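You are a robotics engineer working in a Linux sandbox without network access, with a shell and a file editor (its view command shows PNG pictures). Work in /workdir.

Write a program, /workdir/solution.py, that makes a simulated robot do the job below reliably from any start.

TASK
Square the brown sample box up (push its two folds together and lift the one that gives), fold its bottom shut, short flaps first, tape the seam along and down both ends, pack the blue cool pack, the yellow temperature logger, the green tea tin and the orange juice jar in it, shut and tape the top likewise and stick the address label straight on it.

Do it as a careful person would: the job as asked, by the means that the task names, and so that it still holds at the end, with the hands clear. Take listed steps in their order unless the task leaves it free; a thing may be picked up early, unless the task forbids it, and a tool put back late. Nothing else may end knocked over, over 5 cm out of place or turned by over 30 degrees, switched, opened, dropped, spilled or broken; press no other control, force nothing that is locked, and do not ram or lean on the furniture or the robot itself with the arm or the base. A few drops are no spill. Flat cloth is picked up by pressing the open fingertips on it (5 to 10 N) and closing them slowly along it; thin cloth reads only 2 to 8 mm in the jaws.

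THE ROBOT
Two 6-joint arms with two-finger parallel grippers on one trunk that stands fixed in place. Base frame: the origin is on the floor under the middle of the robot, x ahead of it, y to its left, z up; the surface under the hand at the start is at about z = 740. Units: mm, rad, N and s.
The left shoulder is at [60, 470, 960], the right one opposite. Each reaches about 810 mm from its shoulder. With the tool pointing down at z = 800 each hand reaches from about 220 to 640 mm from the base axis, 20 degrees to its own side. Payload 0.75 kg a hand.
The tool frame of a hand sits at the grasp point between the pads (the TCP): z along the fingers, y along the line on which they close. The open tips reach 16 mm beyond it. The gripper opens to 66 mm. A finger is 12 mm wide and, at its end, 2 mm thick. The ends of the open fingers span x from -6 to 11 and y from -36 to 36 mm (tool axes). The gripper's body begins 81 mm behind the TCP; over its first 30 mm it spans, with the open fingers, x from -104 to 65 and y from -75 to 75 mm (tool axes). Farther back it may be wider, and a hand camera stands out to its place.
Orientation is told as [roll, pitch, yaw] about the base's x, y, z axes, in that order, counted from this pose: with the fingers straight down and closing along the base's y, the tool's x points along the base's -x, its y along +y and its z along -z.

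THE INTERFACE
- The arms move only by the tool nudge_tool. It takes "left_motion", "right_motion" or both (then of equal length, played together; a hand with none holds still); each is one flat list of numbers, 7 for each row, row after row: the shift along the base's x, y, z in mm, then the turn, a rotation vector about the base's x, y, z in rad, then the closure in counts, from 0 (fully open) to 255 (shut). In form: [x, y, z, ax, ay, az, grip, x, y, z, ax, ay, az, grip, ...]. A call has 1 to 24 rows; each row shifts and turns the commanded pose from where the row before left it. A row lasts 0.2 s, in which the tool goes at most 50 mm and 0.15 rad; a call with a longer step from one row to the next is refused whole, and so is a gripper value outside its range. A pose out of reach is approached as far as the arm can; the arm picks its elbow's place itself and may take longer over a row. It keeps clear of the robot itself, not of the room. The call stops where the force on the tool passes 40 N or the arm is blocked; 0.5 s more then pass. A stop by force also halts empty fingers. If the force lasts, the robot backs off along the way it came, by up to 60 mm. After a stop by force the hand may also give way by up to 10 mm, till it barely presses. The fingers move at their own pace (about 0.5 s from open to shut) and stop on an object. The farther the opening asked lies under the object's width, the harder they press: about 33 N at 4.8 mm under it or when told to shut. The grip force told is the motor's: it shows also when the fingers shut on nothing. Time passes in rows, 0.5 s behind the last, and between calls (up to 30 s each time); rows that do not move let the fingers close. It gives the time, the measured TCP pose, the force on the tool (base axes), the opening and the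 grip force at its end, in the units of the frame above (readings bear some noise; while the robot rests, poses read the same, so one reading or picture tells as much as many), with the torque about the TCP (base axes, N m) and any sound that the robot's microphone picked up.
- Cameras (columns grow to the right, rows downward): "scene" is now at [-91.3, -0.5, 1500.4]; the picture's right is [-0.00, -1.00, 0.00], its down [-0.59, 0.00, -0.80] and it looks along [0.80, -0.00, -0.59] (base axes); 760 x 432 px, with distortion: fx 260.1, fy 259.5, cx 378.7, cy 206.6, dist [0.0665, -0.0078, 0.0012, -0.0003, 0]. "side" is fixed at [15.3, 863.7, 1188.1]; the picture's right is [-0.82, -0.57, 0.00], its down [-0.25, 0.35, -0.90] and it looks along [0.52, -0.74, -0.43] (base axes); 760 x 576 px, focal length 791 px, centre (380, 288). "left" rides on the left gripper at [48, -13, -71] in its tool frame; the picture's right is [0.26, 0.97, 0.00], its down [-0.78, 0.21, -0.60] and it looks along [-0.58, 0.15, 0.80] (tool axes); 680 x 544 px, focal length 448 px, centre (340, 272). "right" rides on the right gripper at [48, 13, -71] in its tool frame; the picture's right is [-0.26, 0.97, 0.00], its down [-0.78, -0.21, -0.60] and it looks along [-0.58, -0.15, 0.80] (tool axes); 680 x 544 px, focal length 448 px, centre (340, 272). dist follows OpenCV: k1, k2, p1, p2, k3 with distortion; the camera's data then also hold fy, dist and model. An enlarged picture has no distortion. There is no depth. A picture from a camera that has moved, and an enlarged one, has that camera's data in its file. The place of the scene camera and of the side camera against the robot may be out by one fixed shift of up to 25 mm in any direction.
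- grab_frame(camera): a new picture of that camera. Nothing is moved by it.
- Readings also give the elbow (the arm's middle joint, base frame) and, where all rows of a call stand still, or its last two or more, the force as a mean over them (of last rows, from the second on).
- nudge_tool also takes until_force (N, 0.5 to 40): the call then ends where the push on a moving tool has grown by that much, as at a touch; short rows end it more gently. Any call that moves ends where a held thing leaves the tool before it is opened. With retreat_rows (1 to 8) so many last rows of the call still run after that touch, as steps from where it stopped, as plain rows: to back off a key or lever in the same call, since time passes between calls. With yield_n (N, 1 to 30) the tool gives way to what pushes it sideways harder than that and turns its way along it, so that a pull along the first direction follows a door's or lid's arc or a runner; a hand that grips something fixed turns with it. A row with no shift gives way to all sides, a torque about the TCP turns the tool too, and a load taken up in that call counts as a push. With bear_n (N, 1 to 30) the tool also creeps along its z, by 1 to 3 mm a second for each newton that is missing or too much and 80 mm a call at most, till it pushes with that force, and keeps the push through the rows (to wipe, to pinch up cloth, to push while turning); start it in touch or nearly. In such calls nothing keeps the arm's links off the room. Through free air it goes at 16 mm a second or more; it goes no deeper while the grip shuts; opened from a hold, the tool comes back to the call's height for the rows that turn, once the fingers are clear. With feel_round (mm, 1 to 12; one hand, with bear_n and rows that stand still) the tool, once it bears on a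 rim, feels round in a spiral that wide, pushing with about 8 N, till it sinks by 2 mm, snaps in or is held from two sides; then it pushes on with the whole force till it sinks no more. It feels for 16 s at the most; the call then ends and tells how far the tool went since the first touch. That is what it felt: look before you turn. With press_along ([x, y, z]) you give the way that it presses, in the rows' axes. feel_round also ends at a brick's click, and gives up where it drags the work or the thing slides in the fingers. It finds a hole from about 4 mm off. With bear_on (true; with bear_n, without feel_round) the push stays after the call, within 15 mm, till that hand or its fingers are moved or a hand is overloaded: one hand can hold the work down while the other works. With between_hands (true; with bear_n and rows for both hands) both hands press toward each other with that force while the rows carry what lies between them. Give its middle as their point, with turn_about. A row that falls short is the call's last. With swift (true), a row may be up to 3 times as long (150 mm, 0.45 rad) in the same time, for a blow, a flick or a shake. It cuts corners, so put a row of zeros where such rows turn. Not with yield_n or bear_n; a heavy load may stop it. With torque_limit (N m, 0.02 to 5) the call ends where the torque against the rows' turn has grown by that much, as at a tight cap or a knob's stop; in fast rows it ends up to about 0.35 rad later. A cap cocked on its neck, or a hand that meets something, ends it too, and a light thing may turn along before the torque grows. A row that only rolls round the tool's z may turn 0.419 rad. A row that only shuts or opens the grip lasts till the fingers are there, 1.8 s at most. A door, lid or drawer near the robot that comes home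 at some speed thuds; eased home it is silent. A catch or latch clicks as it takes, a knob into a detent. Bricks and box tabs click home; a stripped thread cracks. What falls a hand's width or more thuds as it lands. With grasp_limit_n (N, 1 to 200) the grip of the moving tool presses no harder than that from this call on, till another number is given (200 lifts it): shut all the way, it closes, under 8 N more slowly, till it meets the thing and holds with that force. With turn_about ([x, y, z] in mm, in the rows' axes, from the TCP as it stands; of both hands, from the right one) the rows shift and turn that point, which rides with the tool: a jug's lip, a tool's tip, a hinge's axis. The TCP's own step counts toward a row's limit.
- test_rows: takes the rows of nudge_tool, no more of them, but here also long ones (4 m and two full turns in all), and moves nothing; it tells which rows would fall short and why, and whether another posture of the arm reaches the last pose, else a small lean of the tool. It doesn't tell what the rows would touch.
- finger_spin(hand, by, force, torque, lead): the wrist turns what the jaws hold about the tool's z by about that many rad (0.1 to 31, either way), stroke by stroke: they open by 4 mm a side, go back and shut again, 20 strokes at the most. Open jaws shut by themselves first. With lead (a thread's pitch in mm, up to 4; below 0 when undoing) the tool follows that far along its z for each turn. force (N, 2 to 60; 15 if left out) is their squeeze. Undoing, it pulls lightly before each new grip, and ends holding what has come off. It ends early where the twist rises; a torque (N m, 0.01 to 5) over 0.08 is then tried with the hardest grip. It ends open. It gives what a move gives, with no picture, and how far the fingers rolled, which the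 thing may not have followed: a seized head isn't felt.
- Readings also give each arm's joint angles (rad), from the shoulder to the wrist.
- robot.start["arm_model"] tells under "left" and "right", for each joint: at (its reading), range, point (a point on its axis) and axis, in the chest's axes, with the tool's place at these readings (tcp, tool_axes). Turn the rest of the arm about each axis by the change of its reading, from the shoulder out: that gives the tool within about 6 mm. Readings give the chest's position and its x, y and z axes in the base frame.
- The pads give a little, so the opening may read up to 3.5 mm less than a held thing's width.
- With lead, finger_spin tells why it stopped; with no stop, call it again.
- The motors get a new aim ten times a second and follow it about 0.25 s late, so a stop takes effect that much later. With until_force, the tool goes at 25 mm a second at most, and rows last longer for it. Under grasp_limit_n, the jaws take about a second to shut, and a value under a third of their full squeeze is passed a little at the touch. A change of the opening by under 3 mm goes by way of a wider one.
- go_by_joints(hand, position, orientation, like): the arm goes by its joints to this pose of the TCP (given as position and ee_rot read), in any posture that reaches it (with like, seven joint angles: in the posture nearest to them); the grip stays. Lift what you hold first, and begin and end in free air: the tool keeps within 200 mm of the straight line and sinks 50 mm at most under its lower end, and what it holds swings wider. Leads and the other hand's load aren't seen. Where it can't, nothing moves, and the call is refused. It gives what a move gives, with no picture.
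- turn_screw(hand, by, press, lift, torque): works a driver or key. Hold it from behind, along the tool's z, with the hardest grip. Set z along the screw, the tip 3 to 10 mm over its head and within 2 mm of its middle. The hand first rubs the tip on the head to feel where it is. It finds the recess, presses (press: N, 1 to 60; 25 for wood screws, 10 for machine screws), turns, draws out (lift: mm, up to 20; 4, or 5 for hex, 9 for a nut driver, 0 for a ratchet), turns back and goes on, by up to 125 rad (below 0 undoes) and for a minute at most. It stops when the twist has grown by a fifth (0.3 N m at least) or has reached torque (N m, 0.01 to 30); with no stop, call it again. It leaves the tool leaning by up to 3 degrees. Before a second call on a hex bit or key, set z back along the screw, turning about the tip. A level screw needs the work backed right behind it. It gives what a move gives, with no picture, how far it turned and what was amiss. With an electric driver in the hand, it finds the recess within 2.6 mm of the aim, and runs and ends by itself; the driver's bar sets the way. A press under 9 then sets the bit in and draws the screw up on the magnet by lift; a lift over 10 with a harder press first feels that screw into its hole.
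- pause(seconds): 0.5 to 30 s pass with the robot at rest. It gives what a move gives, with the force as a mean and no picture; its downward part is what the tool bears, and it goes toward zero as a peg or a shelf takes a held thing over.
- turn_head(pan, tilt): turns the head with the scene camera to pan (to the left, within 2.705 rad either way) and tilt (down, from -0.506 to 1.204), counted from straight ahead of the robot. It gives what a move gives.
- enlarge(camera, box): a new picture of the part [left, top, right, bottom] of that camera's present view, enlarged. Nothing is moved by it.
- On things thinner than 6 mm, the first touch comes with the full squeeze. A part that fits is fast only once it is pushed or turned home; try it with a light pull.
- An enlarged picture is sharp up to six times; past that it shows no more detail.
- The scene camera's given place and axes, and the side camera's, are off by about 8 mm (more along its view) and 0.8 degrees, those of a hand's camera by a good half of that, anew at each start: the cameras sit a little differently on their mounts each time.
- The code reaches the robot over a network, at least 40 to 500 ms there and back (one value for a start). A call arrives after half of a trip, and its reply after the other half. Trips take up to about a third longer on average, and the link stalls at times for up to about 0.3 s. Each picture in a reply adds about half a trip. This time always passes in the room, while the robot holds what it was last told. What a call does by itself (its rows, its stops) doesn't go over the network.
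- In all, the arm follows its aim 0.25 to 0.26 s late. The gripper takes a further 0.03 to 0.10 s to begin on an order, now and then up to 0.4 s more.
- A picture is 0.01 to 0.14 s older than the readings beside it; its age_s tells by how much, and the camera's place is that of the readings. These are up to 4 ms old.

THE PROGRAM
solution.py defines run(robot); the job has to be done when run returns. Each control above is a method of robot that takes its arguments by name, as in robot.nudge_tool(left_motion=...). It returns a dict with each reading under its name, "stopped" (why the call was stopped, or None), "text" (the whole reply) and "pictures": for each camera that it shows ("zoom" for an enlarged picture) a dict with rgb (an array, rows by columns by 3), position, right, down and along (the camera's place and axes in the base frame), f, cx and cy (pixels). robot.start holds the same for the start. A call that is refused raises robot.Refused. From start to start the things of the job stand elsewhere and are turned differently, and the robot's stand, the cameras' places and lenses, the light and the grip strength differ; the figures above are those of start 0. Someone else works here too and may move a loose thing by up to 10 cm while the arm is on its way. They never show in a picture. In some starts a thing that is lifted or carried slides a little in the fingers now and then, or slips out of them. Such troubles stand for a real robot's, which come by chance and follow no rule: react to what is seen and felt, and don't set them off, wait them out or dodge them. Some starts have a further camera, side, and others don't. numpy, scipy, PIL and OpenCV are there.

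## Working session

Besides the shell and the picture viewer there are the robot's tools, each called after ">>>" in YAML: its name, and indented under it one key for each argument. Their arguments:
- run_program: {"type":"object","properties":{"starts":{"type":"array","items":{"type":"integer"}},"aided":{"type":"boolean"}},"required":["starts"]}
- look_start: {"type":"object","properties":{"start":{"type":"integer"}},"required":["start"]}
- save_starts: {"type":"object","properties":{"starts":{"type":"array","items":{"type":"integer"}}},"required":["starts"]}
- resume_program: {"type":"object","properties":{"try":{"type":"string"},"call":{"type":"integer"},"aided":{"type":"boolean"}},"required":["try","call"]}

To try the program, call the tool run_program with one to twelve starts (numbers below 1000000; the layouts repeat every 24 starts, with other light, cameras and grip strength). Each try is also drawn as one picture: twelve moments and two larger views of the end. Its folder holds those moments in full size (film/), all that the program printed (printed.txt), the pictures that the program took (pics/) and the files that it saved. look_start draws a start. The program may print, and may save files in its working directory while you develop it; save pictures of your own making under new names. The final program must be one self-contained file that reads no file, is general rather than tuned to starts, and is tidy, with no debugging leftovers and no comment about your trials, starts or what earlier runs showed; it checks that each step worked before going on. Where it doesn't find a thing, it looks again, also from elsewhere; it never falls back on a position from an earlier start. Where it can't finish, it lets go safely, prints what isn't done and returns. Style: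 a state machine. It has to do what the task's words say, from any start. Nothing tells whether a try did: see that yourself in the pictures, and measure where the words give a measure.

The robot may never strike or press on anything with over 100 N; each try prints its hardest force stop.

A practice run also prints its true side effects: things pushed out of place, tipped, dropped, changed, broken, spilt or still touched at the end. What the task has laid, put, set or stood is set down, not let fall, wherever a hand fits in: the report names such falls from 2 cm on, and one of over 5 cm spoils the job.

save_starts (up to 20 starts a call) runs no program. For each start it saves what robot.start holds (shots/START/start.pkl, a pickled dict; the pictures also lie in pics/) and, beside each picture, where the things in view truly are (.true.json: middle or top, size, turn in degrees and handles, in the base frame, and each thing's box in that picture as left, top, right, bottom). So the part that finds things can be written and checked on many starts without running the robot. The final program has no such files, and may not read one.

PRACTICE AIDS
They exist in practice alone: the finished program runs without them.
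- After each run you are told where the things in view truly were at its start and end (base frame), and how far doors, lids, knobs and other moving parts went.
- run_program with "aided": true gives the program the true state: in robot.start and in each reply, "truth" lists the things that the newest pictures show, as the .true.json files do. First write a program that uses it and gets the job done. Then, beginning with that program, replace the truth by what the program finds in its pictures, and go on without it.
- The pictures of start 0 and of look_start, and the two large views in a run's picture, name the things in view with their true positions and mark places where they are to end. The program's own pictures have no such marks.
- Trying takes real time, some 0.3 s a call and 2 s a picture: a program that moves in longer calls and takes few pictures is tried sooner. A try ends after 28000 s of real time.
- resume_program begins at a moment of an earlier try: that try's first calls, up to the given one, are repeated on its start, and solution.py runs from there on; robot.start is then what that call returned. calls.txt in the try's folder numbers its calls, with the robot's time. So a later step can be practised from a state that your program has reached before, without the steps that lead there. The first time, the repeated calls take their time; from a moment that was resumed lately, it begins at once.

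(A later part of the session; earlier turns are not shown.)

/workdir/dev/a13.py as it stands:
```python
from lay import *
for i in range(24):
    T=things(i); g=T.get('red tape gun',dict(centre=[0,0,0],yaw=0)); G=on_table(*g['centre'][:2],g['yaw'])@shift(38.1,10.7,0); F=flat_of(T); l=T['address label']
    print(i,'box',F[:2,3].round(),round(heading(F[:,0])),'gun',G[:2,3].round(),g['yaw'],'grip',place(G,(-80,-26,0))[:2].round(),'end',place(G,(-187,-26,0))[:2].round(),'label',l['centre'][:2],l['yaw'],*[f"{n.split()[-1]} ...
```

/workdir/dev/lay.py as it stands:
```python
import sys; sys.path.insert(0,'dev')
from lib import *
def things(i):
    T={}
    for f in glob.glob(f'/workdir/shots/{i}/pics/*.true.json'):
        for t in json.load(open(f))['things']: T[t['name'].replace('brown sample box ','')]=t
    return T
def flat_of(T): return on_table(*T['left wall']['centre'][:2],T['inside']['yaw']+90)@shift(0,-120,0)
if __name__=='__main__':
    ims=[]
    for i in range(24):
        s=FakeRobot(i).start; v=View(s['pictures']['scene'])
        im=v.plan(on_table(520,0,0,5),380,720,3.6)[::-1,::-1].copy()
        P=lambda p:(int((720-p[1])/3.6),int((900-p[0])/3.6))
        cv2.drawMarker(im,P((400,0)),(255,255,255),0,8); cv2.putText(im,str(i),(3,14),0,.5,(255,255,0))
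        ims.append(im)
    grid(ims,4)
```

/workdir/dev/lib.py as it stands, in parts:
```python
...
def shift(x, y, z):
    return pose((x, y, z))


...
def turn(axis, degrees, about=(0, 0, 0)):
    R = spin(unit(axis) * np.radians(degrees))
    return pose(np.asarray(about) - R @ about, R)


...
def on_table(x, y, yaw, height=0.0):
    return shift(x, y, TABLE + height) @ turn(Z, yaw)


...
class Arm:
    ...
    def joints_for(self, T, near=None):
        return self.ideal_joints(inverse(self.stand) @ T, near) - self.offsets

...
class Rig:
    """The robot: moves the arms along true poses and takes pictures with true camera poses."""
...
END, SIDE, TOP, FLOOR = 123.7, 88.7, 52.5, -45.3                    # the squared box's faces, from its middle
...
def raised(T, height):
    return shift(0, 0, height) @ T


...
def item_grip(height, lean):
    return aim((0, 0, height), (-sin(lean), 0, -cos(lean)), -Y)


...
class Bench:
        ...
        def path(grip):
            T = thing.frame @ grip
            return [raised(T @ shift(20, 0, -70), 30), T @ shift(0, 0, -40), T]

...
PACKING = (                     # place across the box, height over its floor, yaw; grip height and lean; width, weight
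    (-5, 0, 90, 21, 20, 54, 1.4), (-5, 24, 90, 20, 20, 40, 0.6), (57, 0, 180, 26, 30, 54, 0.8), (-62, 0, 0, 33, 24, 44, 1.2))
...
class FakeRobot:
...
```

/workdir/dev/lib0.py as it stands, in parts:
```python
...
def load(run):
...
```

```bash
cd /workdir && cat ed.py dry.py dryall gp tw lg fv; cat dev/off.py; python3 dev/a13.py
```

```text
def sub(f,*pairs):
    f=[g for g in __import__('glob').glob('/workdir/src/*.py') if g.split('/')[-1].startswith(str(f))][0] if isinstance(f,int) else '/workdir/'+f
    s=open(f).read()
    for a,b in zip(pairs[::2],pairs[1::2]):
        assert s.count(a)==1,(s.count(a),a)
        s=s.replace(a,b)
    open(f,'w').write(s)
def redef(f,name,text):
    """replace def/class `name` (top level or method) by text"""
    import re,glob
    f=[g for g in glob.glob('/workdir/src/*.py') if g.split('/')[-1].startswith(str(f))][0]; s=open(f).read()
    m=list(re.finditer(r'^( *)(def|class) %s\b.*\n(?:(?:\1 +.*)?\n)*'%name,s,re.M)); assert len(m)==1,(name,len(m)); m=m[0]
    body=m.group(0); tail=body[len(body.rstrip('\n')):]
    open(f,'w').write(s[:m.start()]+(text.strip('\n')+tail if text else '')+s[m.end():])
#!/usr/bin/env python3
"""dry.py START [checkpoint-tag]: runs solution.py (dev build) on a purely kinematic stand-in, to catch slips and reach problems."""
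import sys,os,pickle,glob,json,runpy,numpy as np
from scipy.spatial.transform import Rotation
D='/tmp/dry/'+sys.argv[1]; os.makedirs(D,exist_ok=True); os.chdir(D)
G={'__name__':'sol'}; exec(compile(open('/workdir/solution.py').read(),'/workdir/solution.py','exec'),G)
st=int(sys.argv[1]); tag=sys.argv[2] if len(sys.argv)>2 else None
class Fake:
    class Refused(Exception): pass
    floor={}
    def __init__(s):
        s.start=pickle.load(open(f'/workdir/shots/{st%24}/start.pkl','rb')); s.r=dict(s.start); s.A={h:G['Arm'](h,s.start) for h in('left','right')}; s.c={h:a.command for h,a in s.A.items()}
        s.truth=[t for f in glob.glob(f'/workdir/shots/{st%24}/pics/*.true.json') for t in json.load(open(f))['things']]; s.start['truth']=s.truth
    def rep(s,p={}): return dict(s.r,pictures=p,text='time',stopped=None,truth=s.truth)
    def nudge_tool(s,**k):
        for h,a in s.A.items():
            if h+'_motion' not in k: continue
            if 'rig' in globals(): b=getattr(rig,h); a.pushing,a.load,a.push_point=b.pushing,b.load,b.push_point
            rows=np.reshape(k[h+'_motion'],(-1,7)); assert len(rows)<=24; n=len(rows); q0=a.ideal_joints(s.c[h],a.joints)
            for w in rows:
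                assert np.linalg.norm(w[:3])<=50 and np.linalg.norm(w[3:6])<=.15
                s.c[h]=G['stepped'](s.c[h],w[:6]); q=a.ideal_joints(s.c[h],q0)
                if abs(q-q0).max()>.45: print('JUMP',G['STATE'].get('state'),h,q0,q)
                q0=q; q=q+a.sag(q); a.joints=np.clip(a.joints,q-G['DEAD_BAND'],q+G['DEAD_BAND'])
            T=a.ideal_pose(a.joints); s.r[h+'_position']=list(T[:3,3]); s.r[h+'_ee_rot']=list(Rotation.from_matrix((T@G['DOWN'])[:3,:3]).as_euler('xyz')); s.r[h+'_joint angles']=list(np.insert(a.joints,2,0)); s.r[h+'_grip_width']=max(66*(1-w[6]/255),s.floor.get(h,0))
        s.r['time_s']+=n*.2+.8; return s.rep()
    def go_by_joints(s,hand,position,orientation,like):
        if os.environ.get('J'): print('JOINTS',G['STATE'].get('state'),hand,np.round(s.A[hand].joints,2).tolist(),np.round(np.delete(like,2),2).tolist(),np.round(position),np.round(orientation,3).tolist())
        s.c[hand]=G['pose'](position,Rotation.from_euler('xyz',orientation).as_matrix())@G['DOWN']; s.A[hand].joints=np.delete(like,2); return s.nudge_tool(**{hand+'_motion':[0]*6+[255*(1-s.r[hand+'_grip_width']/66)]})
    def grab_frame(s,camera): return s.rep({camera:s.start['pictures'][camera]})
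    def enlarge(s,camera,box): return s.rep({'zoom':s.start['pictures'][camera]})
    def __getattr__(s,n): return lambda **k:s.rep()
r=Fake(); G['keep']=lambda*a:0; G['mark']=lambda rig,tag,/,**k:print('mark',tag,rig.n,round(rig.t)); G['tr']=lambda*a:0
if os.environ.get('Q','1')=='1': G['show']=lambda*a:0
rig=G['restore'](r); S=G['STATE']
T=G['TRUTH']; flat=G['on_table'](*T['left wall']['centre'][:2],T['inside']['yaw']+90)@G['shift'](0,-120,0)
G['calibrate']=lambda *a:flat; G['spot_flat_box']=lambda *a:flat
if tag:
    if ':' in tag: d=[d for d in G['snaps'](glob.glob('/workdir/runs/%s_start%d/snaps.pkl'%(tag.split(':')[0],st))[0]) if d['n']<=int(tag.split(':')[1])][-1]; print('snapshot at call',d['n'])
    else: d=[d for f in sorted(glob.glob('/workdir/cache/*_*_*.pkl'),key=os.path.getmtime) for d in [pickle.load(open(f,'rb'))] if d['tag']==tag][-1]; d['state']['tag']=tag
    G['apply_snap'](rig,d); tag=S.get('tag')
    for a,x in zip(rig.arms,d['arms']): a.__dict__.update(x); a.bias[:]=0; a.restart(); r.c[a.side]=a.command; r.A[a.side].joints=a.joints
    r.nudge_tool(left_motion=[0]*7,right_motion=[0]*7)
G['DRY']=True
_room=G['room']; BAD=[]
def room(t):
    r=_room(t); t=np.atleast_2d(t)
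    if r<0: BAD.append((round(r,2),t[0],t[len(t)//2],t[-1]))
    return r
G['room']=room
import traceback
def hook(t,e,tb): print('DRY FAIL',repr(e),[(f.name,f.lineno) for f in traceback.extract_tb(tb)[1:]],BAD[-1:] if 'reach' in str(e) else '')
sys.excepthook=hook
G['main'](rig,S,tag); print('dry ok',rig.n,'calls',round(rig.t),'s')
#!/bin/bash
cd /workdir; export OMP_NUM_THREADS=1 OPENBLAS_NUM_THREADS=1; for i in ${@:-$(seq 0 23)}; do echo $i; done | xargs -P2 -I{} sh -c 'o=$(./dry.py {}); echo {} jumps $(echo "$o" | grep -c JUMP) $(echo "$o" | grep -v JUMP | cut -c1-330)' | sort -n
#!/usr/bin/env python3
# gp run_start first last : true gun in hand / roller over the box
import sys,pickle,glob
sys.path.insert(0,'/workdir/dev')
import lib
from lib import *
r=glob.glob('/workdir/runs/'+sys.argv[1].replace('_','_start'))[0]
class U(pickle.Unpickler):
    def persistent_load(s,n): return getattr(lib,n)
S={d['n']:d for d in U(open(r+'/snaps.pkl','rb')).load()}
for n,name,k,rep,pics in pickle.load(open(r+'/log.pkl','rb')):
    if int(sys.argv[2])<=n<=int(sys.argv[3]) and n in S:
        d=S[n]; T={t['name']:t for t in rep.get('truth',[])}
        if 'red tape gun' not in T: continue
        t=T['red tape gun']; a=Arm.__new__(Arm); a.__dict__.update(d['arms'][1]); g=d['state']['gauge']; top=d['state']['box'].top
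        G=a.now@inverse(GUN_GRIP); c,h=place(inverse(G)@g,[t['centre'],t['handles'][0]]); c0,h0=ROLL+(-33.8,-10,-1),ROLL+(-127.6,-26.6,-1)
        v,v0=c-h,c0-h0; pitch=np.degrees(np.arctan2(v[2],v[0])); yaw=heading(v)-heading(v0)
        F=G@pose(h)@turn(Y,-pitch)@turn(Z,yaw)@pose(-h0)
        print(n,'handle off',h-h0,'pitch %.1f yaw %.1f'%(pitch,yaw),'tilt',t['tilt'],'roller read',place(inverse(top)@G,ROLLER),'true',place(inverse(top)@F,ROLLER),'F',top[:3,:3].T@a.force,'w',a.width,rep.get('heard') or '')
#!/usr/bin/env python3
# tw run_start first last [names..] : truth per call
import sys,pickle,glob
r=glob.glob('/workdir/runs/'+sys.argv[1].replace('_','_start'))[0]
for n,name,k,rep,pics in pickle.load(open(r+'/log.pkl','rb')):
    if int(sys.argv[2])<=n<=int(sys.argv[3]):
        T={t['name'].replace('brown sample box ',''):t for t in rep.get('truth',[])}
        s=' '.join(f"{''.join(w[0] for w in a.split())}={t['now']:.0f}" for a,t in sorted(T.items()) if 'now' in t and abs(t['now'])>.5)
        for w in sys.argv[4:] or ['sample box']:
            for a,t in T.items():
                if a.endswith(w): s+=f" | {w[-4:]} {[round(x) for x in t['centre']]} yaw {t['yaw']:.0f} tilt {t['tilt']}"
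        print(n,name[:5],'%.0f'%rep.get('time_s',0),s,rep.get('heard') or '')
#!/usr/bin/env python3
# lg run_start first last : per-call arm state from snapshots
import sys,pickle,glob
sys.path.insert(0,'/workdir/dev')
import lib
from lib import *
np.set_printoptions(precision=1,suppress=True,linewidth=220)
r=glob.glob('/workdir/runs/'+sys.argv[1].replace('_','_start'))[0]
class U(pickle.Unpickler):
    def persistent_load(s,n): return getattr(lib,n)
S=U(open(r+'/snaps.pkl','rb')).load()
for d in S:
    if int(sys.argv[2])<=d['n']<=int(sys.argv[3]):
        out=[]
        box=d['state'].get('box'); I=inverse(box.frame) if box is not None and box.frame is not None and len(sys.argv)>4 else np.eye(4)
        for x in d['arms']:
            a=Arm.__new__(Arm); a.__dict__.update(x); e=step(a.goal,a.now)
            out.append(f"{a.side[0]} tip {place(I@a.now,TIP)} off {place(a.now,TIP)-place(a.goal,TIP)} r{np.degrees(e[3:])} F{a.force} w{a.width:.0f} q4 {a.joints[4]:.2f}")
        print(d['n'],'%.0f'%d['key'][0],' | '.join(out))
#!/usr/bin/env python3
# fv run_start:call ... : overlays of saved fits -> v/m.png
import sys; sys.path.insert(0,'/workdir/dev')
from lib import *
ims=[]
for a in sys.argv[1:]:
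    run,ns=a.split(':')
    for n in ns.split(','):
        f=[f for f in loadfits(run) if f['n']==int(n)][-1]; t,vs=openfit(f)
        for v in vs: im=overlay(v,t,*f['r'][1:]); cv2.putText(im,f'{run}:{n}',(4,16),0,.55,(255,255,0),1); ims.append(im)
grid(ims,3,480)
# ---- offline helpers
import pickle,glob,os,sys,json
from PIL import Image
np.set_printoptions(precision=1, suppress=True, linewidth=200)
def loadview(f):
    f=f[:-4]; v=View.__new__(View); v.__dict__.update(pickle.load(open(f+'.pkl','rb'))); v.rgb=np.array(Image.open(f+'.png').convert('RGB')); v.file=f; v.masks={}; v.shaded=np.zeros(v.rgb.shape[:2],bool); v.hidden=np.unpackbits(v.hid).reshape(-1)[:v.shaded.size].reshape(v.shaded.shape)>0 if hasattr(v,'hid') else v.shaded; return v
def views(run,pat='*'): return [loadview(f) for f in sorted(glob.glob(f'/workdir/runs/{run}/views/{pat}.png'))]
class FakeRobot:
    def __init__(s,i=3): s.start=pickle.load(open(f'/workdir/shots/{i}/start.pkl','rb'))
def grid(ims,cols,w=None,fn='/workdir/v/m.png'):
    w=w or ims[0].shape[1]; ims=[cv2.resize(i if i.ndim==3 else np.dstack([i]*3),(w,int(i.shape[0]*w/i.shape[1])),interpolation=cv2.INTER_AREA) for i in ims]; rows=[]
    for a in range(0,len(ims),cols):
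        r=ims[a:a+cols]; h=max(i.shape[0] for i in r); r=np.hstack([np.pad(i,((0,h-i.shape[0]),(0,0),(0,0))) for i in r]); rows.append(np.pad(r,((0,0),(0,w*cols-r.shape[1]),(0,0))))
    Image.fromarray(np.vstack(rows).astype(np.uint8)).save(fn)
def overlay(v,t,frame=None,shape=None,crop=True,reach=2.5):
    frame=t.frame if frame is None else frame; parts=[place(frame,p) for p in t.parts(t.shape if shape is None else shape)]; o=Outline(v,t.colours,parts,reach); P=np.vstack(parts); px=v.project(P)
    lo=np.clip(px.min(0)-25,0,np.array(v.rgb.shape[1::-1])-40).astype(int) if crop else np.zeros(2,int); hi=np.clip(px.max(0)+25,lo+40,v.rgb.shape[1::-1]).astype(int) if crop else np.array(v.rgb.shape[1::-1])
    k=520/(hi-lo).max(); im=v.rgb.copy(); m=v.hidden|v.shaded; im[m]=im[m]*.6+(0,0,70); im=cv2.resize(im[lo[1]:hi[1],lo[0]:hi[0]],None,fx=k,fy=k,interpolation=cv2.INTER_CUBIC); Q=lambda p:np.int32(np.clip((p-lo+.5)*k,-5000,5000))
    for p in parts: cv2.polylines(im,[cv2.convexHull(Q(v.project(p)))],True,(0,255,255),1)
    for p in o.found[o.good]: cv2.circle(im,tuple(Q(p).tolist()),2,(255,0,255),-1)
    return np.pad(im,((0,0),(0,max(0,520-im.shape[1])),(0,0)))
def allthings(): return {t.name:t for t in [Box(),tape_gun(),Label(),*goods()]}
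def loadfits(run):
    r='/workdir/runs/'+run.replace('_','_start'); out=[]
    for f in pickle.load(open(r+'/fits.pkl','rb')):
        f['run']=r; out.append(f)
    return out
def openfit(f):
    t=allthings()[f['name']]; t.shape,t.play=f['shape'].copy(),f['play'].copy()
    if f['stage']: t.stage=f['stage']
    vs=[loadview(f"{f['run']}/views/{tag}.pkl") for tag in f['views']]
    for v,s in zip(vs,f['shaded']): v.shaded=np.unpackbits(s)[:v.hidden.size].reshape(v.hidden.shape)>0
    return t,vs
0 box [474.  55.] -10 gun [38. 11.] 0 grip [-42. -15.] end [-149.  -15.] label [561.0, -421.0] -66.0 pack 582,355 logger 520,529 tin 444,345 jar 375,510
1 box [328.  59.] 23 gun [ 476. -193.] 8.0 grip [ 401. -230.] end [ 295. -245.] label [440.0, -403.0] -92.0 pack 476,340 logger 332,525 tin 317,358 jar 442,497
2 box [480. -61.] -4 gun [38. 11.] 0 grip [-42. -15.] end [-149.  -15.] label [394.0, -546.0] -81.0 pack 388,288 logger 515,210 tin 422,435 jar 593,337
3 box [415.  85.] 0 gun [ 461. -219.] 5.0 grip [ 384. -252.] end [ 277. -261.] label [410.0, -390.0] -90.0 pack 585,454 logger 416,466 tin 301,328 jar 407,358
4 box [476.  10.] -6 gun [ 485. -285.] 10.0 grip [ 410. -324.] end [ 305. -343.] label [562.0, -473.0] -97.0 pack 628,291 logger 437,331 tin 387,452 jar 355,304
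5 box [431.  46.] -17 gun [ 582. -277.] -6.0 grip [ 500. -295.] end [ 393. -284.] label [485.0, -493.0] -71.0 pack 643,384 logger 482,451 tin 386,446 jar 402,351
6 box [471. -36.] 8 gun [ 560. -339.] 15.0 grip [ 489. -385.] end [ 386. -412.] label [420.0, -567.0] -94.0 pack 454,355 logger 681,257 tin 332,302 jar 561,248
7 box [424. -24.] 7 gun [ 445. -293.] 2.0 grip [ 366. -322.] end [ 259. -325.] label [384.0, -498.0] -83.0 pack 502,464 logger 430,342 tin 346,442 jar 470,251
8 box [494.  27.] 3 gun [38. 11.] 0 grip [-42. -15.] end [-149.  -15.] label [407.0, -496.0] -55.0 pack 638,383 logger 373,544 tin 300,356 jar 521,368
9 box [375. -68.] -4 gun [38. 11.] 0 grip [-42. -15.] end [-149.  -15.] label [454.0, -576.0] -57.0 pack 487,307 logger 428,439 tin 298,250 jar 451,192
10 box [420. -48.] 14 gun [ 524. -341.] -6.0 grip [ 442. -359.] end [ 335. -348.] label [436.0, -540.0] -90.0 pack 594,260 logger 446,345 tin 291,262 jar 383,221
11 box [515.  85.] 0 gun [38. 11.] 0 grip [-42. -15.] end [-149.  -15.] label [510.0, -390.0] -90.0 pack 514,537 logger 685,375 tin 347,464 jar 407,548
12 box [414. -28.] 5 gun [38. 11.] 0 grip [-42. -15.] end [-149.  -15.] label [489.0, -531.0] -97.0 pack 559,400 logger 384,381 tin 322,268 jar 424,273
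13 box [415.  15.] 7 gun [ 618. -267.] 2.0 grip [ 539. -296.] end [ 432. -299.] label [490.0, -492.0] -58.0 pack 604,320 logger 480,380 tin 401,324 jar 445,502
14 box [396. 145.] 32 gun [ 512. -139.] 8.0 grip [ 437. -176.] end [ 331. -191.] label [345.0, -342.0] -118.0 pack 540,480 logger 440,443 tin 314,599 jar 339,448
15 box [449.  50.] 11 gun [ 586. -192.] -5.0 grip [ 504. -211.] end [ 397. -201.] label [397.0, -409.0] -114.0 pack 486,399 logger 694,358 tin 391,453 jar 503,520
16 box [394.  96.] -1 gun [ 527. -220.] 19.0 grip [ 459. -271.] end [ 358. -306.] label [554.0, -466.0] -73.0 pack 480,355 logger 657,423 tin 463,456 jar 363,521
17 box [441.  -9.] -6 gun [ 467. -279.] 10.0 grip [ 392. -318.] end [ 287. -337.] label [499.0, -524.0] -94.0 pack 580,315 logger 391,275 tin 413,361 jar 476,282
18 box [405.  -4.] 31 gun [ 507. -326.] -1.0 grip [ 427. -351.] end [ 320. -349.] label [366.0, -494.0] -111.0 pack 463,279 logger 319,331 tin 432,402 jar 596,369
19 box [482. 117.] -3 gun [ 450. -194.] -8.0 grip [ 367. -208.] end [ 261. -193.] label [373.0, -418.0] -63.0 pack 469,426 logger 431,553 tin 322,418 jar 327,545
20 box [415. -65.] 0 gun [38. 11.] 0 grip [-42. -15.] end [-149.  -15.] label [410.0, -540.0] -90.0 pack 495,310 logger 399,330 tin 407,213 jar 250,317
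21 box [436. -31.] -24 gun [38. 11.] 0 grip [-42. -15.] end [-149.  -15.] label [519.0, -567.0] -83.0 pack 642,286 logger 323,392 tin 502,277 jar 401,258
22 box [372.  36.] 14 gun [ 504. -224.] 21.0 grip [ 438. -277.] end [ 338. -316.] label [454.0, -512.0] -70.0 pack 614,90 logger 424,436 tin 374,322 jar 296,336
23 box [414.  24.] 20 gun [ 480. -286.] -1.0 grip [ 400. -311.] end [ 293. -309.] label [448.0, -493.0] -92.0 pack 559,427 logger 646,229 tin 308,325 jar 316,433
```

```bash
cd /workdir && cat runs/045_start9/notes.txt | cut -c1-220 | sed -n 20,140p
```

```text
  97 see box q 0.75 moved 0.1 [362.8  -8.2] -0.5 [88.9  0.   0.   0.   0. ] br[-86.3   0.7  -1.3] ba[86.7 -3.5 -1.3] le[  1.1 120.1  -1.3] ri[  -0.8 -122.9   -1.3] bw=91 lw=89 rw=89
== fold_long_flaps bottom call 101 t 175 cpu 15
  102 see box q 0.89 moved 2.2 [361.8  -7.4] -0.2 [89.8  0.   0.  88.  88. ] br[-88.3  -0.7  -1.3] ba[85.7 -1.8 -1.3] le[ -0.2 120.3  -1.3] ri[  -2.4 -122.7   -1.3] bw=90 lbf=84 lw=90 rbf=84 rw=90
  111 see box q 0.79 moved 0.3 [361.5  -7.4] -0.3 [89.8  0.   0.  88.  88. ] br[-88.1  -0.8  -1.3] ba[85.9 -1.7 -1.3] le[ -0.1 120.3  -1.3] ri[  -2.  -122.7   -1.3] bw=90 lbf=84 lw=90 rbf=84 rw=90
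    114 press l 6N off [ 3.1  2.8 -1.2] F [-4.5 13.7  1.4] r 6N off [ 2.5 -4.7 -1. ] F [ -2.7 -17.3   4.5]
    120 press l 0N off [-2.5  0.3 -4.7] F [-2.9  1.9  1.3] r 0N off [ 3.6 -4.9  1.4] F [-0.4 -2.2  2.3]
  122 see box q 0.58 moved 15.5 [357.4 -22.8] 60.8 [86.1  0.   0.  88.  88. ] br[-87.3   4.2  -1.3] ba[86.  -7.2 -1.3] le[  2.7 120.4  -1.3] ri[  -3.9 -123.4   -1.3] bw=92 lbf=84 lw=88 rbf=84 rw=88
  124 see box q 0.63 moved 3.8 [356.4 -24.7] 59.1 [88.5  0.   0.  88.  88. ] br[-85.2   1.8  -1.3] ba[88.3 -4.5 -1.3] le[  1.2 120.6  -1.3] ri[   1.8 -123.3   -1.3] bw=92 ftf=1 lbf=84 lw=88 rbf=84 rw=88
    127 press l 7N off [ 0.5 -3.4 -1.1] F [ 0.7 -1.2 14. ] r 7N off [ 2.   0.2 -3. ] F [ 3.  -1.3 13.3]
== hold_shut bottom call 129 t 228 cpu 17
  136 see box q 0.82 moved 7.2 [360.4 -23.6] 56.1 [89.6 43.7 45.1 88.  88. ] br[-88.9   0.9  -1.3] ba[84.5 -1.5 -1.3] le[  0.3 121.4  -1.3] bbf=46 bw=90 fbf=46 ftf=1 lbf=87 lw=90 rbf=87
    139 press l 14N off [ 2.1 -2.8 -2. ] F [-4.2  8.8 24.2]
  140 see box q 0.79 moved 2.1 [359.7 -22.3] 55.4 [90. 90. 90. 90. 90.] br[-89.5  -1.5  -1.3] ba[83.8 -1.7 -1.3] le[ -1.9 120.2  -1.3] ri[  -2.4 -123.6   -1.3] bbf=90 bw=90 fbf=90 lbf=90 lw=90 rbf=90 rw=90
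== take_gun bottom call 141 t 250 cpu 18
  142 see tape gun q 0.85 moved 0.4 [ 458.1 -355.2] -10.8  no truth
  144 see tape gun q 0.74 moved 2.9 [ 461.  -355.3] -10.6  true off [-8.2 -1.1  0. ] [-8.8 -1.8  0. ] tilt 0
== tape bottom call 149 t 265 cpu 19
  154 held tape gun q 0.15 [0. 0. 0. 0. 0. 0.] w 21.7 true off [-8.6  0.6  2.7] [-8.3  0.8  2.8] tilt 90
    155 roll [-160  -52  120]  -> [-160.4    0.9  -46. ] w 21.7 q4 -0.90
    160 roll [-135.7  -52.   120. ]  -> [-133.8   -0.3  -60.7] w 21.7 q4 -0.88
  ! 161 ['heard: rip']
    161 press r 7N off [-6.3  5.5 -4.7] F [11.5 -1.6 -7.3]
  ! 162 ['heard: rip']
    162 roll [-135.7    0.   115. ] (7.5, 0) -> [-122.2   -2.7   -5.7] w 22.4 q4 -0.77
    163 roll [-114   20  100]  -> [-111.5    0.2   14.1] w 21.7 q4 -0.62
  ! 164 ['heard: rip']
    164 roll [-112   12  100] (0, -5) -> [-110.2    0.7    3.4] w 21.7 q4 -0.64
  ! 165 ['heard: rip, rip, rip']
    165 roll [-15  12  85] (2, -5) -> [-3.8  1.9  2.2] w 21.7 q4 -0.45
    169 press l 12N off [ 0.1 -4.7 -1.7] F [-7.8  5.7 21. ]
  ! 170 ['heard: rip, rip']
  ! 171 ['heard: rip']
    171 roll [112  12  45] (2, -5) -> [135.1   5.5 -13.2] w 21.7 q4 -0.75
    172 roll [126  16  38]  -> [132.4   1.4   8.9] w 21.7 q4 -0.81
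    173 roll [140.7   8.   32. ]  -> [147.5   0.7   0. ] w 21.7 q4 -0.86
    174 roll [135.3  14.4  32. ]  -> [141.8  -0.9   3. ] w 21.7 q4 -0.85
    175 roll [134.4  18.4  32. ]  -> [141.1  -0.3   6.1] w 21.7 q4 -0.84
    176 roll [138.7  -7.   30. ]  -> [144.3   2.4 -14.2] w 21.7 q4 -0.89
    177 roll [134.3  -1.3  30. ]  -> [140.1   0.2 -12.6] w 21.7 q4 -0.87
    178 roll [133.1   3.2  30. ]  -> [137.7   1.9 -11. ] w 21.7 q4 -0.87
    179 roll [133.9   6.4  30. ]  -> [140.5   0.4  -6.3] w 21.7 q4 -0.86
    180 press r 8N off [14.8 -5.3 -1. ] F [-0.3  2.8 -8.1]
    181 roll [130.9 -38.6  30. ] (-7.5, 0) -> [107.2  -6.8 -12.6] w 22.9 q4 -0.94
  ! 182 ['heard: snap']
    182 roll [150 100  75]  -> [156.   -1.3  91.8] w 22.2 q4 -0.49
== return_gun bottom call 184 t 332 cpu 19
  189 held tape gun q 0.05 [0. 0. 0. 0. 0. 0.] w 22.2 true off [ -1.3  -2.2 -17.7] [ 6.5 -2.8 19.1] tilt 23
== check_tape bottom call 195 t 349 cpu 20
  197 see box q 0.87 moved 3.2 [358.  -20.4] 56.3 [90. 90. 90. 90. 90.] br[-87.4   0.5  -1.3] 
== turn_over bottom call 200 t 360 cpu 20
  201 see box q 0.84 moved 0.8 [357.7 -20.7] 56.0 [90. 90. 90. 90. 90.] br[-87.   -0.   -1.3] ba[87.2 -1.5 -1.3] ri[  -1.1 -123.1   -1.3] bbf=90 bw=90 fbf=90 ftf=1 lbf=90 rbf=90 rw=90
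  208 see box q 0.85 moved 0.6 [357.8 -20.7] 56.3 [90. 90. 90. 90. 90.] br[-87.1   0.4  -1.3] ba[87.1 -1.9 -1.3] le[  2.4 120.7  -1.3] ri[  -1.8 -123.    -1.3] bbf=90 bw=90 fbf=90 lbf=90 lw=90 rbf=90 rw=90
    211 press l 6N off [-3.7 -0.2 -1. ] F [-10.4   8.5   0.7] r 6N off [ 5.6 -2.5 -2.2] F [14.9 -1.7 -3.5]
    217 press l 0N off [5.9 4.1 8.9] F [ 3.1  3.4 12.2] r 0N off [1.5 0.4 1.4] F [-1.3 -3.6  9.2]
  219 see box q 0.79 moved 24.4 [378.9  -6.8] -9.4 [90. 90. 90. 90. 90.] br[-88.5  -0.5  -1.3] ba[84.9 -1.7 -1.3] le[ -0.9 121.1  -1.3] ri[  -2.8 -123.3   -1.3] bbf=90 bw=90 fbf=90 lbf=90 lw=90 rbf=90 rw=90
  224 see box q 0.78 moved 0.1 [378.8  -6.9] -9.4 [90. 90. 90. 90. 90.] br[-88.5  -0.4  -1.3] ba[85.  -1.7 -1.3] le[ -0.7 121.2  -1.3] ri[  -2.7 -123.2   -1.3] bbf=90 bw=90 fbf=90 lbf=90 lw=90 rbf=90 rw=90
    227 press l 6N off [ 2.5  3.4 -0.9] F [-4.  15.8  1.8] r 6N off [ 1.9 -4.5 -0.9] F [ -5.3 -16.8   4.3]
    233 press l 0N off [ 2.8  4.2 -3.5] F [0.2 4.  2.2] r 0N off [ 1.5 -3.1  0.8] F [-0.5 -3.8  4.8]
  235 see box q 0.98 moved 4.8 [362.9  -9.7] -1.8 [90. 90. 90. 90. 90.] br[-87.5  -0.8  -1.3] ba[86.6 -1.  -1.3] le[  0.2 120.6  -1.3] ri[  -1.1 -122.5   -1.3] bbf=90 bw=90 fbf=90 lbf=90 lw=90 rbf=90 rw=90
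  240 see box q 0.98 moved 0.3 [363.2  -9.7] -1.8 [90. 90. 90. 90. 90.] br[-87.7  -0.8  -1.3] ba[86.3 -1.  -1.3] le[ -0.1 120.7  -1.3] ri[  -1.3 -122.5   -1.3] bbf=90 bw=90 fbf=90 lbf=90 lw=90 rbf=90 rw=90
    243 press l 6N off [ 1.9  2.3 -1. ] F [-5.4 15.7  4.1] r 6N off [ 1.7 -1.5 -0.5] F [ -5.  -15.3   3. ]
    252 press l 0N off [4.4 1.8 2.4] F [-2.9 10.9  8.6] r 0N off [ 2.8 -3.7  0.2] F [ -4.8 -12.6   6.6]
  254 see box q 0.95 moved 3.4 [369.5 -10.5] 0.1 [89.9  2.2  0.   0.2  0.7] br[85.9 -1.1 -0.5] ba[-88.1  -0.   -0.5] le[ -0.3 121.4  -0.5] ri[  -1.8 -122.6   -0.5] btf=1 bw=90 lbf=90 lw=90 rbf=90 rw=90
== spread_flaps top call 255 t 446 cpu 22
  256 see box q 0.92 moved 0.1 [369.5 -10.5] 0.1 [89.9  2.2  0.   0.2  0.7] br[86.  -1.1 -0.5] ba[-88.   -0.1  -0.5] le[ -0.3 121.4  -0.5] ri[  -1.7 -122.6   -0.5] btf=1 bw=90 lbf=90 lw=90 rbf=90 rw=90
  259 see box q 0.99 moved 0.2 [369.4 -10.4] 0.1 [89.9  2.4  0.   0.3  1. ] br[86.  -1.1 -0.5] ba[-88.   -0.3  -0.5] le[ -0.4 121.3  -0.5] ri[  -1.6 -122.7   -0.5] bbf=90 btf=1 bw=90 fbf=90 lw=90 rw=90
  264 see box q 0.85 moved 5.3 [371.3 -10.2] -1.9 [ 90.  -27.6 -34.8   0.3   0.7] br[86.2 -1.4 -0.5] 
== pack top call 265 t 466 cpu 23
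  266 see cool pack q 1.00 moved 1.1 [480.1 307.9] -2.4  true off [ 1.6 -0.3 12. ] yaw -0.9 tilt 0
  268 see cool pack q 1.00 moved 1.2 [480.4 309. ] -2.7  true off [ 1.3 -1.5 12. ] yaw -0.5 tilt 0
  274 see box q 0.88 moved 0.3 [371.2 -10.4] -1.8 [ 89.9 -27.8 -34.9  -0.    0.9] br[86.3 -1.4 -0.5] ba[-86.8  -0.1  -0.5] le[  0.9 121.3  -0.5] bbf=90 btf=-34 bw=90 fbf=90 ftf=-33 lbf=90 lw=90
  276 held cool pack q 0.98 [ 1.   2.2 -1.1  1.7  0.8 -1.1] w 53.2 true off [-2.4 -0.5 13.1] yaw -0.3 tilt 1
== pack top call 288 t 495 cpu 24
  289 see temperature logger q 1.00 moved 1.7 [420. 439.] 35.8  true off [ 3.  -1.3 10. ] yaw -0.1 tilt 0
  291 see temperature logger q 1.00 moved 1.1 [420.5 440. ] 35.6  true off [ 2.  -1.8 10. ] yaw 0.2 tilt 0
  301 see box q 0.88 moved 0.1 [371.2 -10.4] -1.7 [ 89.9 -27.7 -35.    0.    0.9] br[86.3 -1.4 -0.5] ba[-86.8  -0.   -0.5] le[  1.  121.3  -0.5] bbf=90 btf=-34 bw=90 fbf=90 ftf=-33 lbf=90 lw=90
  303 held temperature logger q 0.99 [ 1.6 -0.9  0.7  1.8  0.4 -2.2] w 39.0 true off [-0.9 -1.8 10. ] yaw 2.4 tilt 1
== pack top call 315 t 529 cpu 25
  316 see tea tin q 0.91 moved 8.5 [290.7 250.3] 15.9  true off [ 2.   0.4 20. ] yaw 30.9 tilt 0
  318 see tea tin q 0.88 moved 1.9 [289.9 250.1] 19.7  true off [ 2.8  0.2 20. ] yaw 27.1 tilt 0
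  325 see box q 0.88 moved 0.2 [371.1 -10.4] -1.7 [ 89.9 -28.2 -34.8   0.1   0.8] br[86.4 -1.4 -0.5] ba[-86.7   0.   -0.5] le[  1.2 121.4  -0.5] bbf=90 btf=-34 bw=90 fbf=90 ftf=-33 lbf=90 lw=90
  327 held tea tin q 0.54 [-2.7 -0.5 -6.2  0.3  2.9 -0.5] w 50.4 true off [ 1.7  1.7 20.9] yaw 28.2 tilt 5
== pack top call 339 t 563 cpu 26
  340 see juice jar q 0.85 moved 1.2 [443.5 192.9] 20.9  true off [ 1.5 -0.9 30. ] yaw -2.1 tilt 0
  342 see juice jar q 0.93 moved 0.9 [443.  192.5] 18.9  true off [ 2.2 -0.7 30. ] yaw -0.1 tilt 0
  349 see box q 0.89 moved 0.2 [371.2 -10.3] -1.8 [ 90.  -28.1 -34.6  -0.1   0.8] br[86.3 -1.4 -0.5] ba[-86.8  -0.1  -0.5] le[  1.  121.3  -0.5] bbf=90 btf=-34 bw=90 fbf=90 ftf=-33 lbf=90 lw=90
  351 held juice jar q 0.54 [ 0.2  1.7  0.2 -1.5 -2.8 -2.5] w 43.1 true off [ 2.9 -0.9 29.6] yaw 3.0 tilt 1
```

```bash
cd /workdir && ./gp 045_9 146 195 | cut -c1-200 | awk 'NR<9 || NR>30'; cat > /tmp/a.py <<'E'
import sys,pickle; sys.path.insert(0,'/workdir/dev')
from lib import *
np.set_printoptions(precision=2)
for n,name,k,rep,pics in pickle.load(open('/workdir/runs/045_start9/log.pkl','rb')):
    if n in(147,148,150,151,152,153,155,162,165,171,179,182,184,185,186,187,188): print(n,name,np.delete(rep['right_joint angles'],2),rep['right_finger_force'],rep['right_position'])
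print(FakeRobot().start['arm_model']['right'])
E
python3 /tmp/a.py | cut -c1-900
```

```text
146 handle off [-8.7 -1.9  0.2] pitch -0.1 yaw 0.4 tilt 0 roller read [-460.7  172.6 -159.7] true [-453.   176.3 -159.8] F [-1.1 -1.1  3.1] w 50.3 
147 handle off [-7.6 -1.6  0.7] pitch -0.1 yaw 0.4 tilt 0 roller read [-460.6  172.8 -160.2] true [-453.8  175.8 -159.8] F [-0.4  0.9  5.3] w 21.7 
148 handle off [-7.6 -1.6  0.7] pitch -0.2 yaw -0.1 tilt 0 roller read [-462.9  173.    -7.6] true [-456.7  177.9   -7.7] F [ 0.3 -0.6 -8.7] w 21.7 
149 handle off [-8.1 -1.8 -0.1] pitch 0.4 yaw -0.1 tilt 0 roller read [-463.3  172.7   -6.5] true [-456.7  177.9   -5.2] F [-0.4 -1.2 -9. ] w 21.7 
150 handle off [-4.1  2.5  2.4] pitch 0.2 yaw -0.0 tilt 62 roller read [-437.2  226.3    1.5] true [-435.2  225.2    6.7] F [-1.8 -1.2 -8.1] w 21.7 
152 handle off [-8.1  0.8  3.5] pitch -0.5 yaw 0.4 tilt 90 roller read [-178.2   -4.5   43.9] true [-181.9   -3.    51.2] F [-1.3 -2.6 -7.5] w 21.7 
155 handle off [-8.2  0.1  3.5] pitch -0.3 yaw -0.0 tilt 91 roller read [-160.4    0.6  -45.7] true [-164.5    2.9  -38.6] F [ 4.3  4.7 -1.6] w 21.7 
156 handle off [-7.9  0.1  3.5] pitch -0.4 yaw 0.2 tilt 91 roller read [-160.7   -0.5  -49.2] true [-165.5    1.5  -43. ] F [ 4.4  5.6 -2.3] w 21.7 
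180 handle off [-6.5  2.3 -0.5] pitch 0.6 yaw 0.0 tilt 90 roller read [118.9  -4.4   5.4] true [123.7  -2.6  10.5] F [ 1.8 -2.1 -8.1] w 21.7 
181 handle off [-7.2 -3.  -0.4] pitch 0.3 yaw 5.9 tilt 92 roller read [107.5  -7.2 -12.6] true [103.6  -5.2   8.9] F [ 2.3 -0.5  5.7] w 22.9 
182 handle off [-6.2  3.6  1.7] pitch -0.6 yaw -2.5 tilt 90 roller read [156.2  -1.7  92.1] true [164.5  -2.7  98.2] F [ 1.3 -1.9 -6.7] w 22.2 snap
183 handle off [-7.   3.3  1.7] pitch -0.4 yaw -1.8 tilt 90 roller read [156.1  -2.1  93.3] true [162.3  -2.  100.4] F [ 1.2 -2.  -6.7] w 22.2 
184 handle off [-6.3  3.4  2.1] pitch -0.8 yaw -1.9 tilt 90 roller read [155.9  -2.   94. ] true [162.   -3.3 100.3] F [ 2.1 -3.2 -6.3] w 22.2 
185 handle off [-5.3  3.6  1.4] pitch 0.1 yaw -0.5 tilt 101 roller read [-126.1  -13.1  244.5] true [-122.   -10.8  248.5] F [ 0.7 -0.3 -1. ] w 21.4 
187 handle off [ 6.8 -2.8 19.8] pitch -22.7 yaw 1.3 tilt 22 roller read [-461.5  172.8  -44.4] true [-451.5  173.9 -116. ] F [-0.3  0.1 -1.2] w 22.2 
190 handle off [ 1.1 -1.8  8.7] pitch -9.1 yaw 0.2 tilt 8 roller read [-461.5  169.  -131.2] true [-460.9  170.4 -160. ] F [-0.6 -0.7  2.3] w 21.9 
191 handle off [-1.2 -1.7  0.7] pitch -0.4 yaw 0.1 tilt 0 roller read [-460.1  170.1 -159.1] true [-459.6  171.8 -160.1] F [1.5 1.  2.7] w 21.9 
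192 handle off [ 2.3 -0.4  8. ] pitch 0.7 yaw -0.0 tilt 0 roller read [-457.3  172.4 -170.7] true [-459.6  171.8 -159.6] F [0.5 0.3 2.3] w 35.5 
193 handle off [  0.8   1.1 -27.8] pitch 1.0 yaw 0.3 tilt 0 roller read [-460.1  174.2 -135.6] true [-459.6  171.8 -159.3] F [ 0.6 -0.  -4.1] w 35.5 
194 handle off [  1.5   3.1 -98.5] pitch 0.8 yaw 0.4 tilt 0 roller read [-460.8  175.6  -64. ] true [-459.6  171.8 -159.2] F [ 0.6  0.2 -4.4] w 35.5 
195 handle off [  0.5   2.2 -99.4] pitch 0.7 yaw 0.5 tilt 0 roller read [-461.3  174.8  -62.8] true [-459.6  171.8 -159.3] F [-0.2  0.5 -3.8] w 35.5 
147 nudge_tool [ 0.26  0.56  1.8   0.03  0.78 -2.69] 33.2 [469.1, -357.6, 771.0]
148 nudge_tool [ 0.26  0.29  1.65  0.02  1.19 -2.69] 32.7 [470.5, -359.0, 923.5]
150 nudge_tool [ 0.3   0.27  1.62 -0.67  0.23 -0.24] 33.0 [636.8, -317.1, 1049.8]
151 go_by_joints [ 0.31  0.26  1.61 -0.74 -0.21 -0.16] 33.2 [640.0, -257.4, 1112.5]
152 nudge_tool [ 0.34  0.24  1.61 -1.16 -0.68  1.26] 32.8 [569.7, -167.6, 1158.6]Traceback (most recent call last):
  File "/tmp/a.py", line 5, in <module>
    if n in(147,148,150,151,152,153,155,162,165,171,179,182,184,185,186,187,188): print(n,name,np.delete(rep['right_joint angles'],2),rep['right_finger_force'],rep['right_position'])
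                                                                                                         ~~~^^^^^^^^^^^^^^^^^^^^^^
KeyError: 'right_joint angles'
```

```bash
cd /workdir && cat > /tmp/a.py <<'E'
import sys,pickle; sys.path.insert(0,'/workdir/dev')
from lib import *
np.set_printoptions(precision=2)
rig=Rig(FakeRobot()); L=rig.left
print([(j['range']) for j in FakeRobot().start['arm_model']['right']['joints']] if 'joints' in FakeRobot().start['arm_model']['right'] else FakeRobot().start['arm_model']['right'].keys())
for x,y in((356,-50),(356,50),(396,-50),(396,50),(371,-10)):
  for (across,height,yaw,*how,w,wt) in PACKING[1:]:
    S=on_table(x,y,0,TOP)@shift(across,0,FLOOR+height)@turn(Z,yaw)@item_grip(*how)
    print(x,y,across,[L.joints_for(T) for T in (shift(0,70,195-height)@S,raised(S,75),S)])
E
python3 /tmp/a.py; ./lg 045_9 349 362 | cut -c1-120;  python3 - <<'E'
import pickle,numpy as np
np.set_printoptions(precision=2,suppress=True)
for n,name,k,rep,pics in pickle.load(open('/workdir/runs/045_start9/log.pkl','rb')):
    if n>345 and 'left_position' in rep: print(n,name,np.delete(rep['left_joint angles'],2))
E
```

```text
dict_keys(['at', 'range', 'point', 'axis', 'slides', 'tcp', 'tool_axes'])
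356 -50 -5 [array([ 0.92,  0.45,  1.3 ,  0.23,  1.12, -0.72]), array([ 1.  ,  0.76,  1.1 ,  0.22,  1.  , -0.66]), array([ 1.  ,  0.87,  1.15,  0.25,  0.84, -0.71])]
356 -50 57 [array([ 1.06,  0.6 ,  1.08, -0.48,  1.22,  1.17]), array([ 1.12,  0.99,  0.76, -0.51,  1.19,  1.26]), array([ 1.12,  1.1 ,  0.8 , -0.54,  1.06,  1.34])]
356 -50 -62 [array([ 0.96,  0.76,  0.74,  0.36,  1.87, -2.11]), array([ 1.03,  1.25,  0.2 ,  0.38,  1.9 , -2.03]), array([ 1.03,  1.37,  0.2 ,  0.36,  1.79, -2.07])]
356 50 -5 [array([ 0.77,  0.2 ,  1.68,  0.29,  1.03, -0.92]), array([ 0.88,  0.49,  1.58,  0.3 ,  0.82, -0.87]), array([ 0.88,  0.63,  1.63,  0.37,  0.65, -0.96])]
356 50 57 [array([ 0.94,  0.3 ,  1.57, -0.5 ,  1.01,  1.16]), array([ 1.03,  0.64,  1.43, -0.59,  0.87,  1.37]), array([ 1.03,  0.78,  1.45, -0.68,  0.74,  1.5 ])]
356 50 -62 [array([ 0.84,  0.42,  1.33,  0.31,  1.68, -2.31]), array([ 0.93,  0.73,  1.2 ,  0.33,  1.48, -2.29]), array([ 0.93,  0.85,  1.24,  0.34,  1.32, -2.35])]
396 -50 -5 [array([ 0.86,  0.55,  1.14,  0.24,  1.2 , -0.77]), array([ 0.94,  0.86,  0.91,  0.23,  1.1 , -0.71]), array([ 0.94,  0.95,  0.98,  0.25,  0.94, -0.75])]
396 -50 57 [array([ 0.99,  0.69,  0.92, -0.46,  1.26,  1.08]), array([ 1.06,  1.14,  0.47, -0.47,  1.29,  1.13]), array([ 1.06,  1.23,  0.54, -0.5 ,  1.15,  1.21])]
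396 -50 -62 [array([ 0.9 ,  1.04,  0.2 ,  0.39,  2.14, -2.07]), array([ 0.97,  1.25,  0.2 ,  0.37,  1.92, -2.08]), array([ 0.97,  1.37,  0.2 ,  0.35,  1.81, -2.13])]
396 50 -5 [array([ 0.71,  0.3 ,  1.54,  0.3 ,  1.09, -0.98]), array([ 0.82,  0.57,  1.44,  0.3 ,  0.9 , -0.92]), array([ 0.82,  0.7 ,  1.49,  0.36,  0.73, -1.  ])]
396 50 57 [array([ 0.87,  0.38,  1.45, -0.47,  1.01,  1.06]), array([ 0.96,  0.71,  1.3 , -0.55,  0.89,  1.26]), array([ 0.96,  0.84,  1.32, -0.64,  0.76,  1.38])]
396 50 -62 [array([ 0.78,  0.52,  1.16,  0.29,  1.76, -2.35]), array([ 0.87,  0.83,  1.02,  0.32,  1.58, -2.32]), array([ 0.87,  0.94,  1.06,  0.32,  1.43, -2.37])]
371 -10 -5 [array([ 0.84,  0.38,  1.42,  0.26,  1.1 , -0.82]), array([ 0.93,  0.67,  1.26,  0.25,  0.94, -0.76]), array([ 0.93,  0.78,  1.32,  0.29,  0.78, -0.82])]
371 -10 57 [array([ 0.99,  0.49,  1.26, -0.48,  1.13,  1.14]), array([ 1.06,  0.85,  1.04, -0.53,  1.05,  1.28]), array([ 1.06,  0.97,  1.06, -0.58,  0.92,  1.38])]
371 -10 -62 [array([ 0.89,  0.64,  0.96,  0.33,  1.8 , -2.21]), array([ 0.97,  1.  ,  0.69,  0.34,  1.7 , -2.17]), array([ 0.97,  1.1 ,  0.75,  0.34,  1.54, -2.23])]
352 581 l tip [314.8  -9.3 832.6] off [1.2 0.2 0.2] r[ 0.3 -0.3  0.3] F[-6.9 11.1 -0.8] w43 q4 1.84 | r tip [ 291.6 -491
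353 583 l tip [304.6  -9.4 799.8] off [-1.2 -0.2 -5.5] r[ 0.3  0.5 -0.4] F[ 5.1 -8.2 -4.6] w43 q4 1.72 | r tip [ 291.6 -
346 nudge_tool [ 0.51  0.89  1.23  0.3   1.31 -2.4 ]
347 nudge_tool [ 0.51  0.72  1.16  0.28  1.54 -2.33]
348 nudge_tool [ 0.9   0.66  0.96  0.31  1.78 -2.21]
352 nudge_tool [ 0.95  1.17  0.39  0.36  1.84 -2.08]
353 nudge_tool [ 0.96  1.15  0.56  0.36  1.72 -2.13]
```

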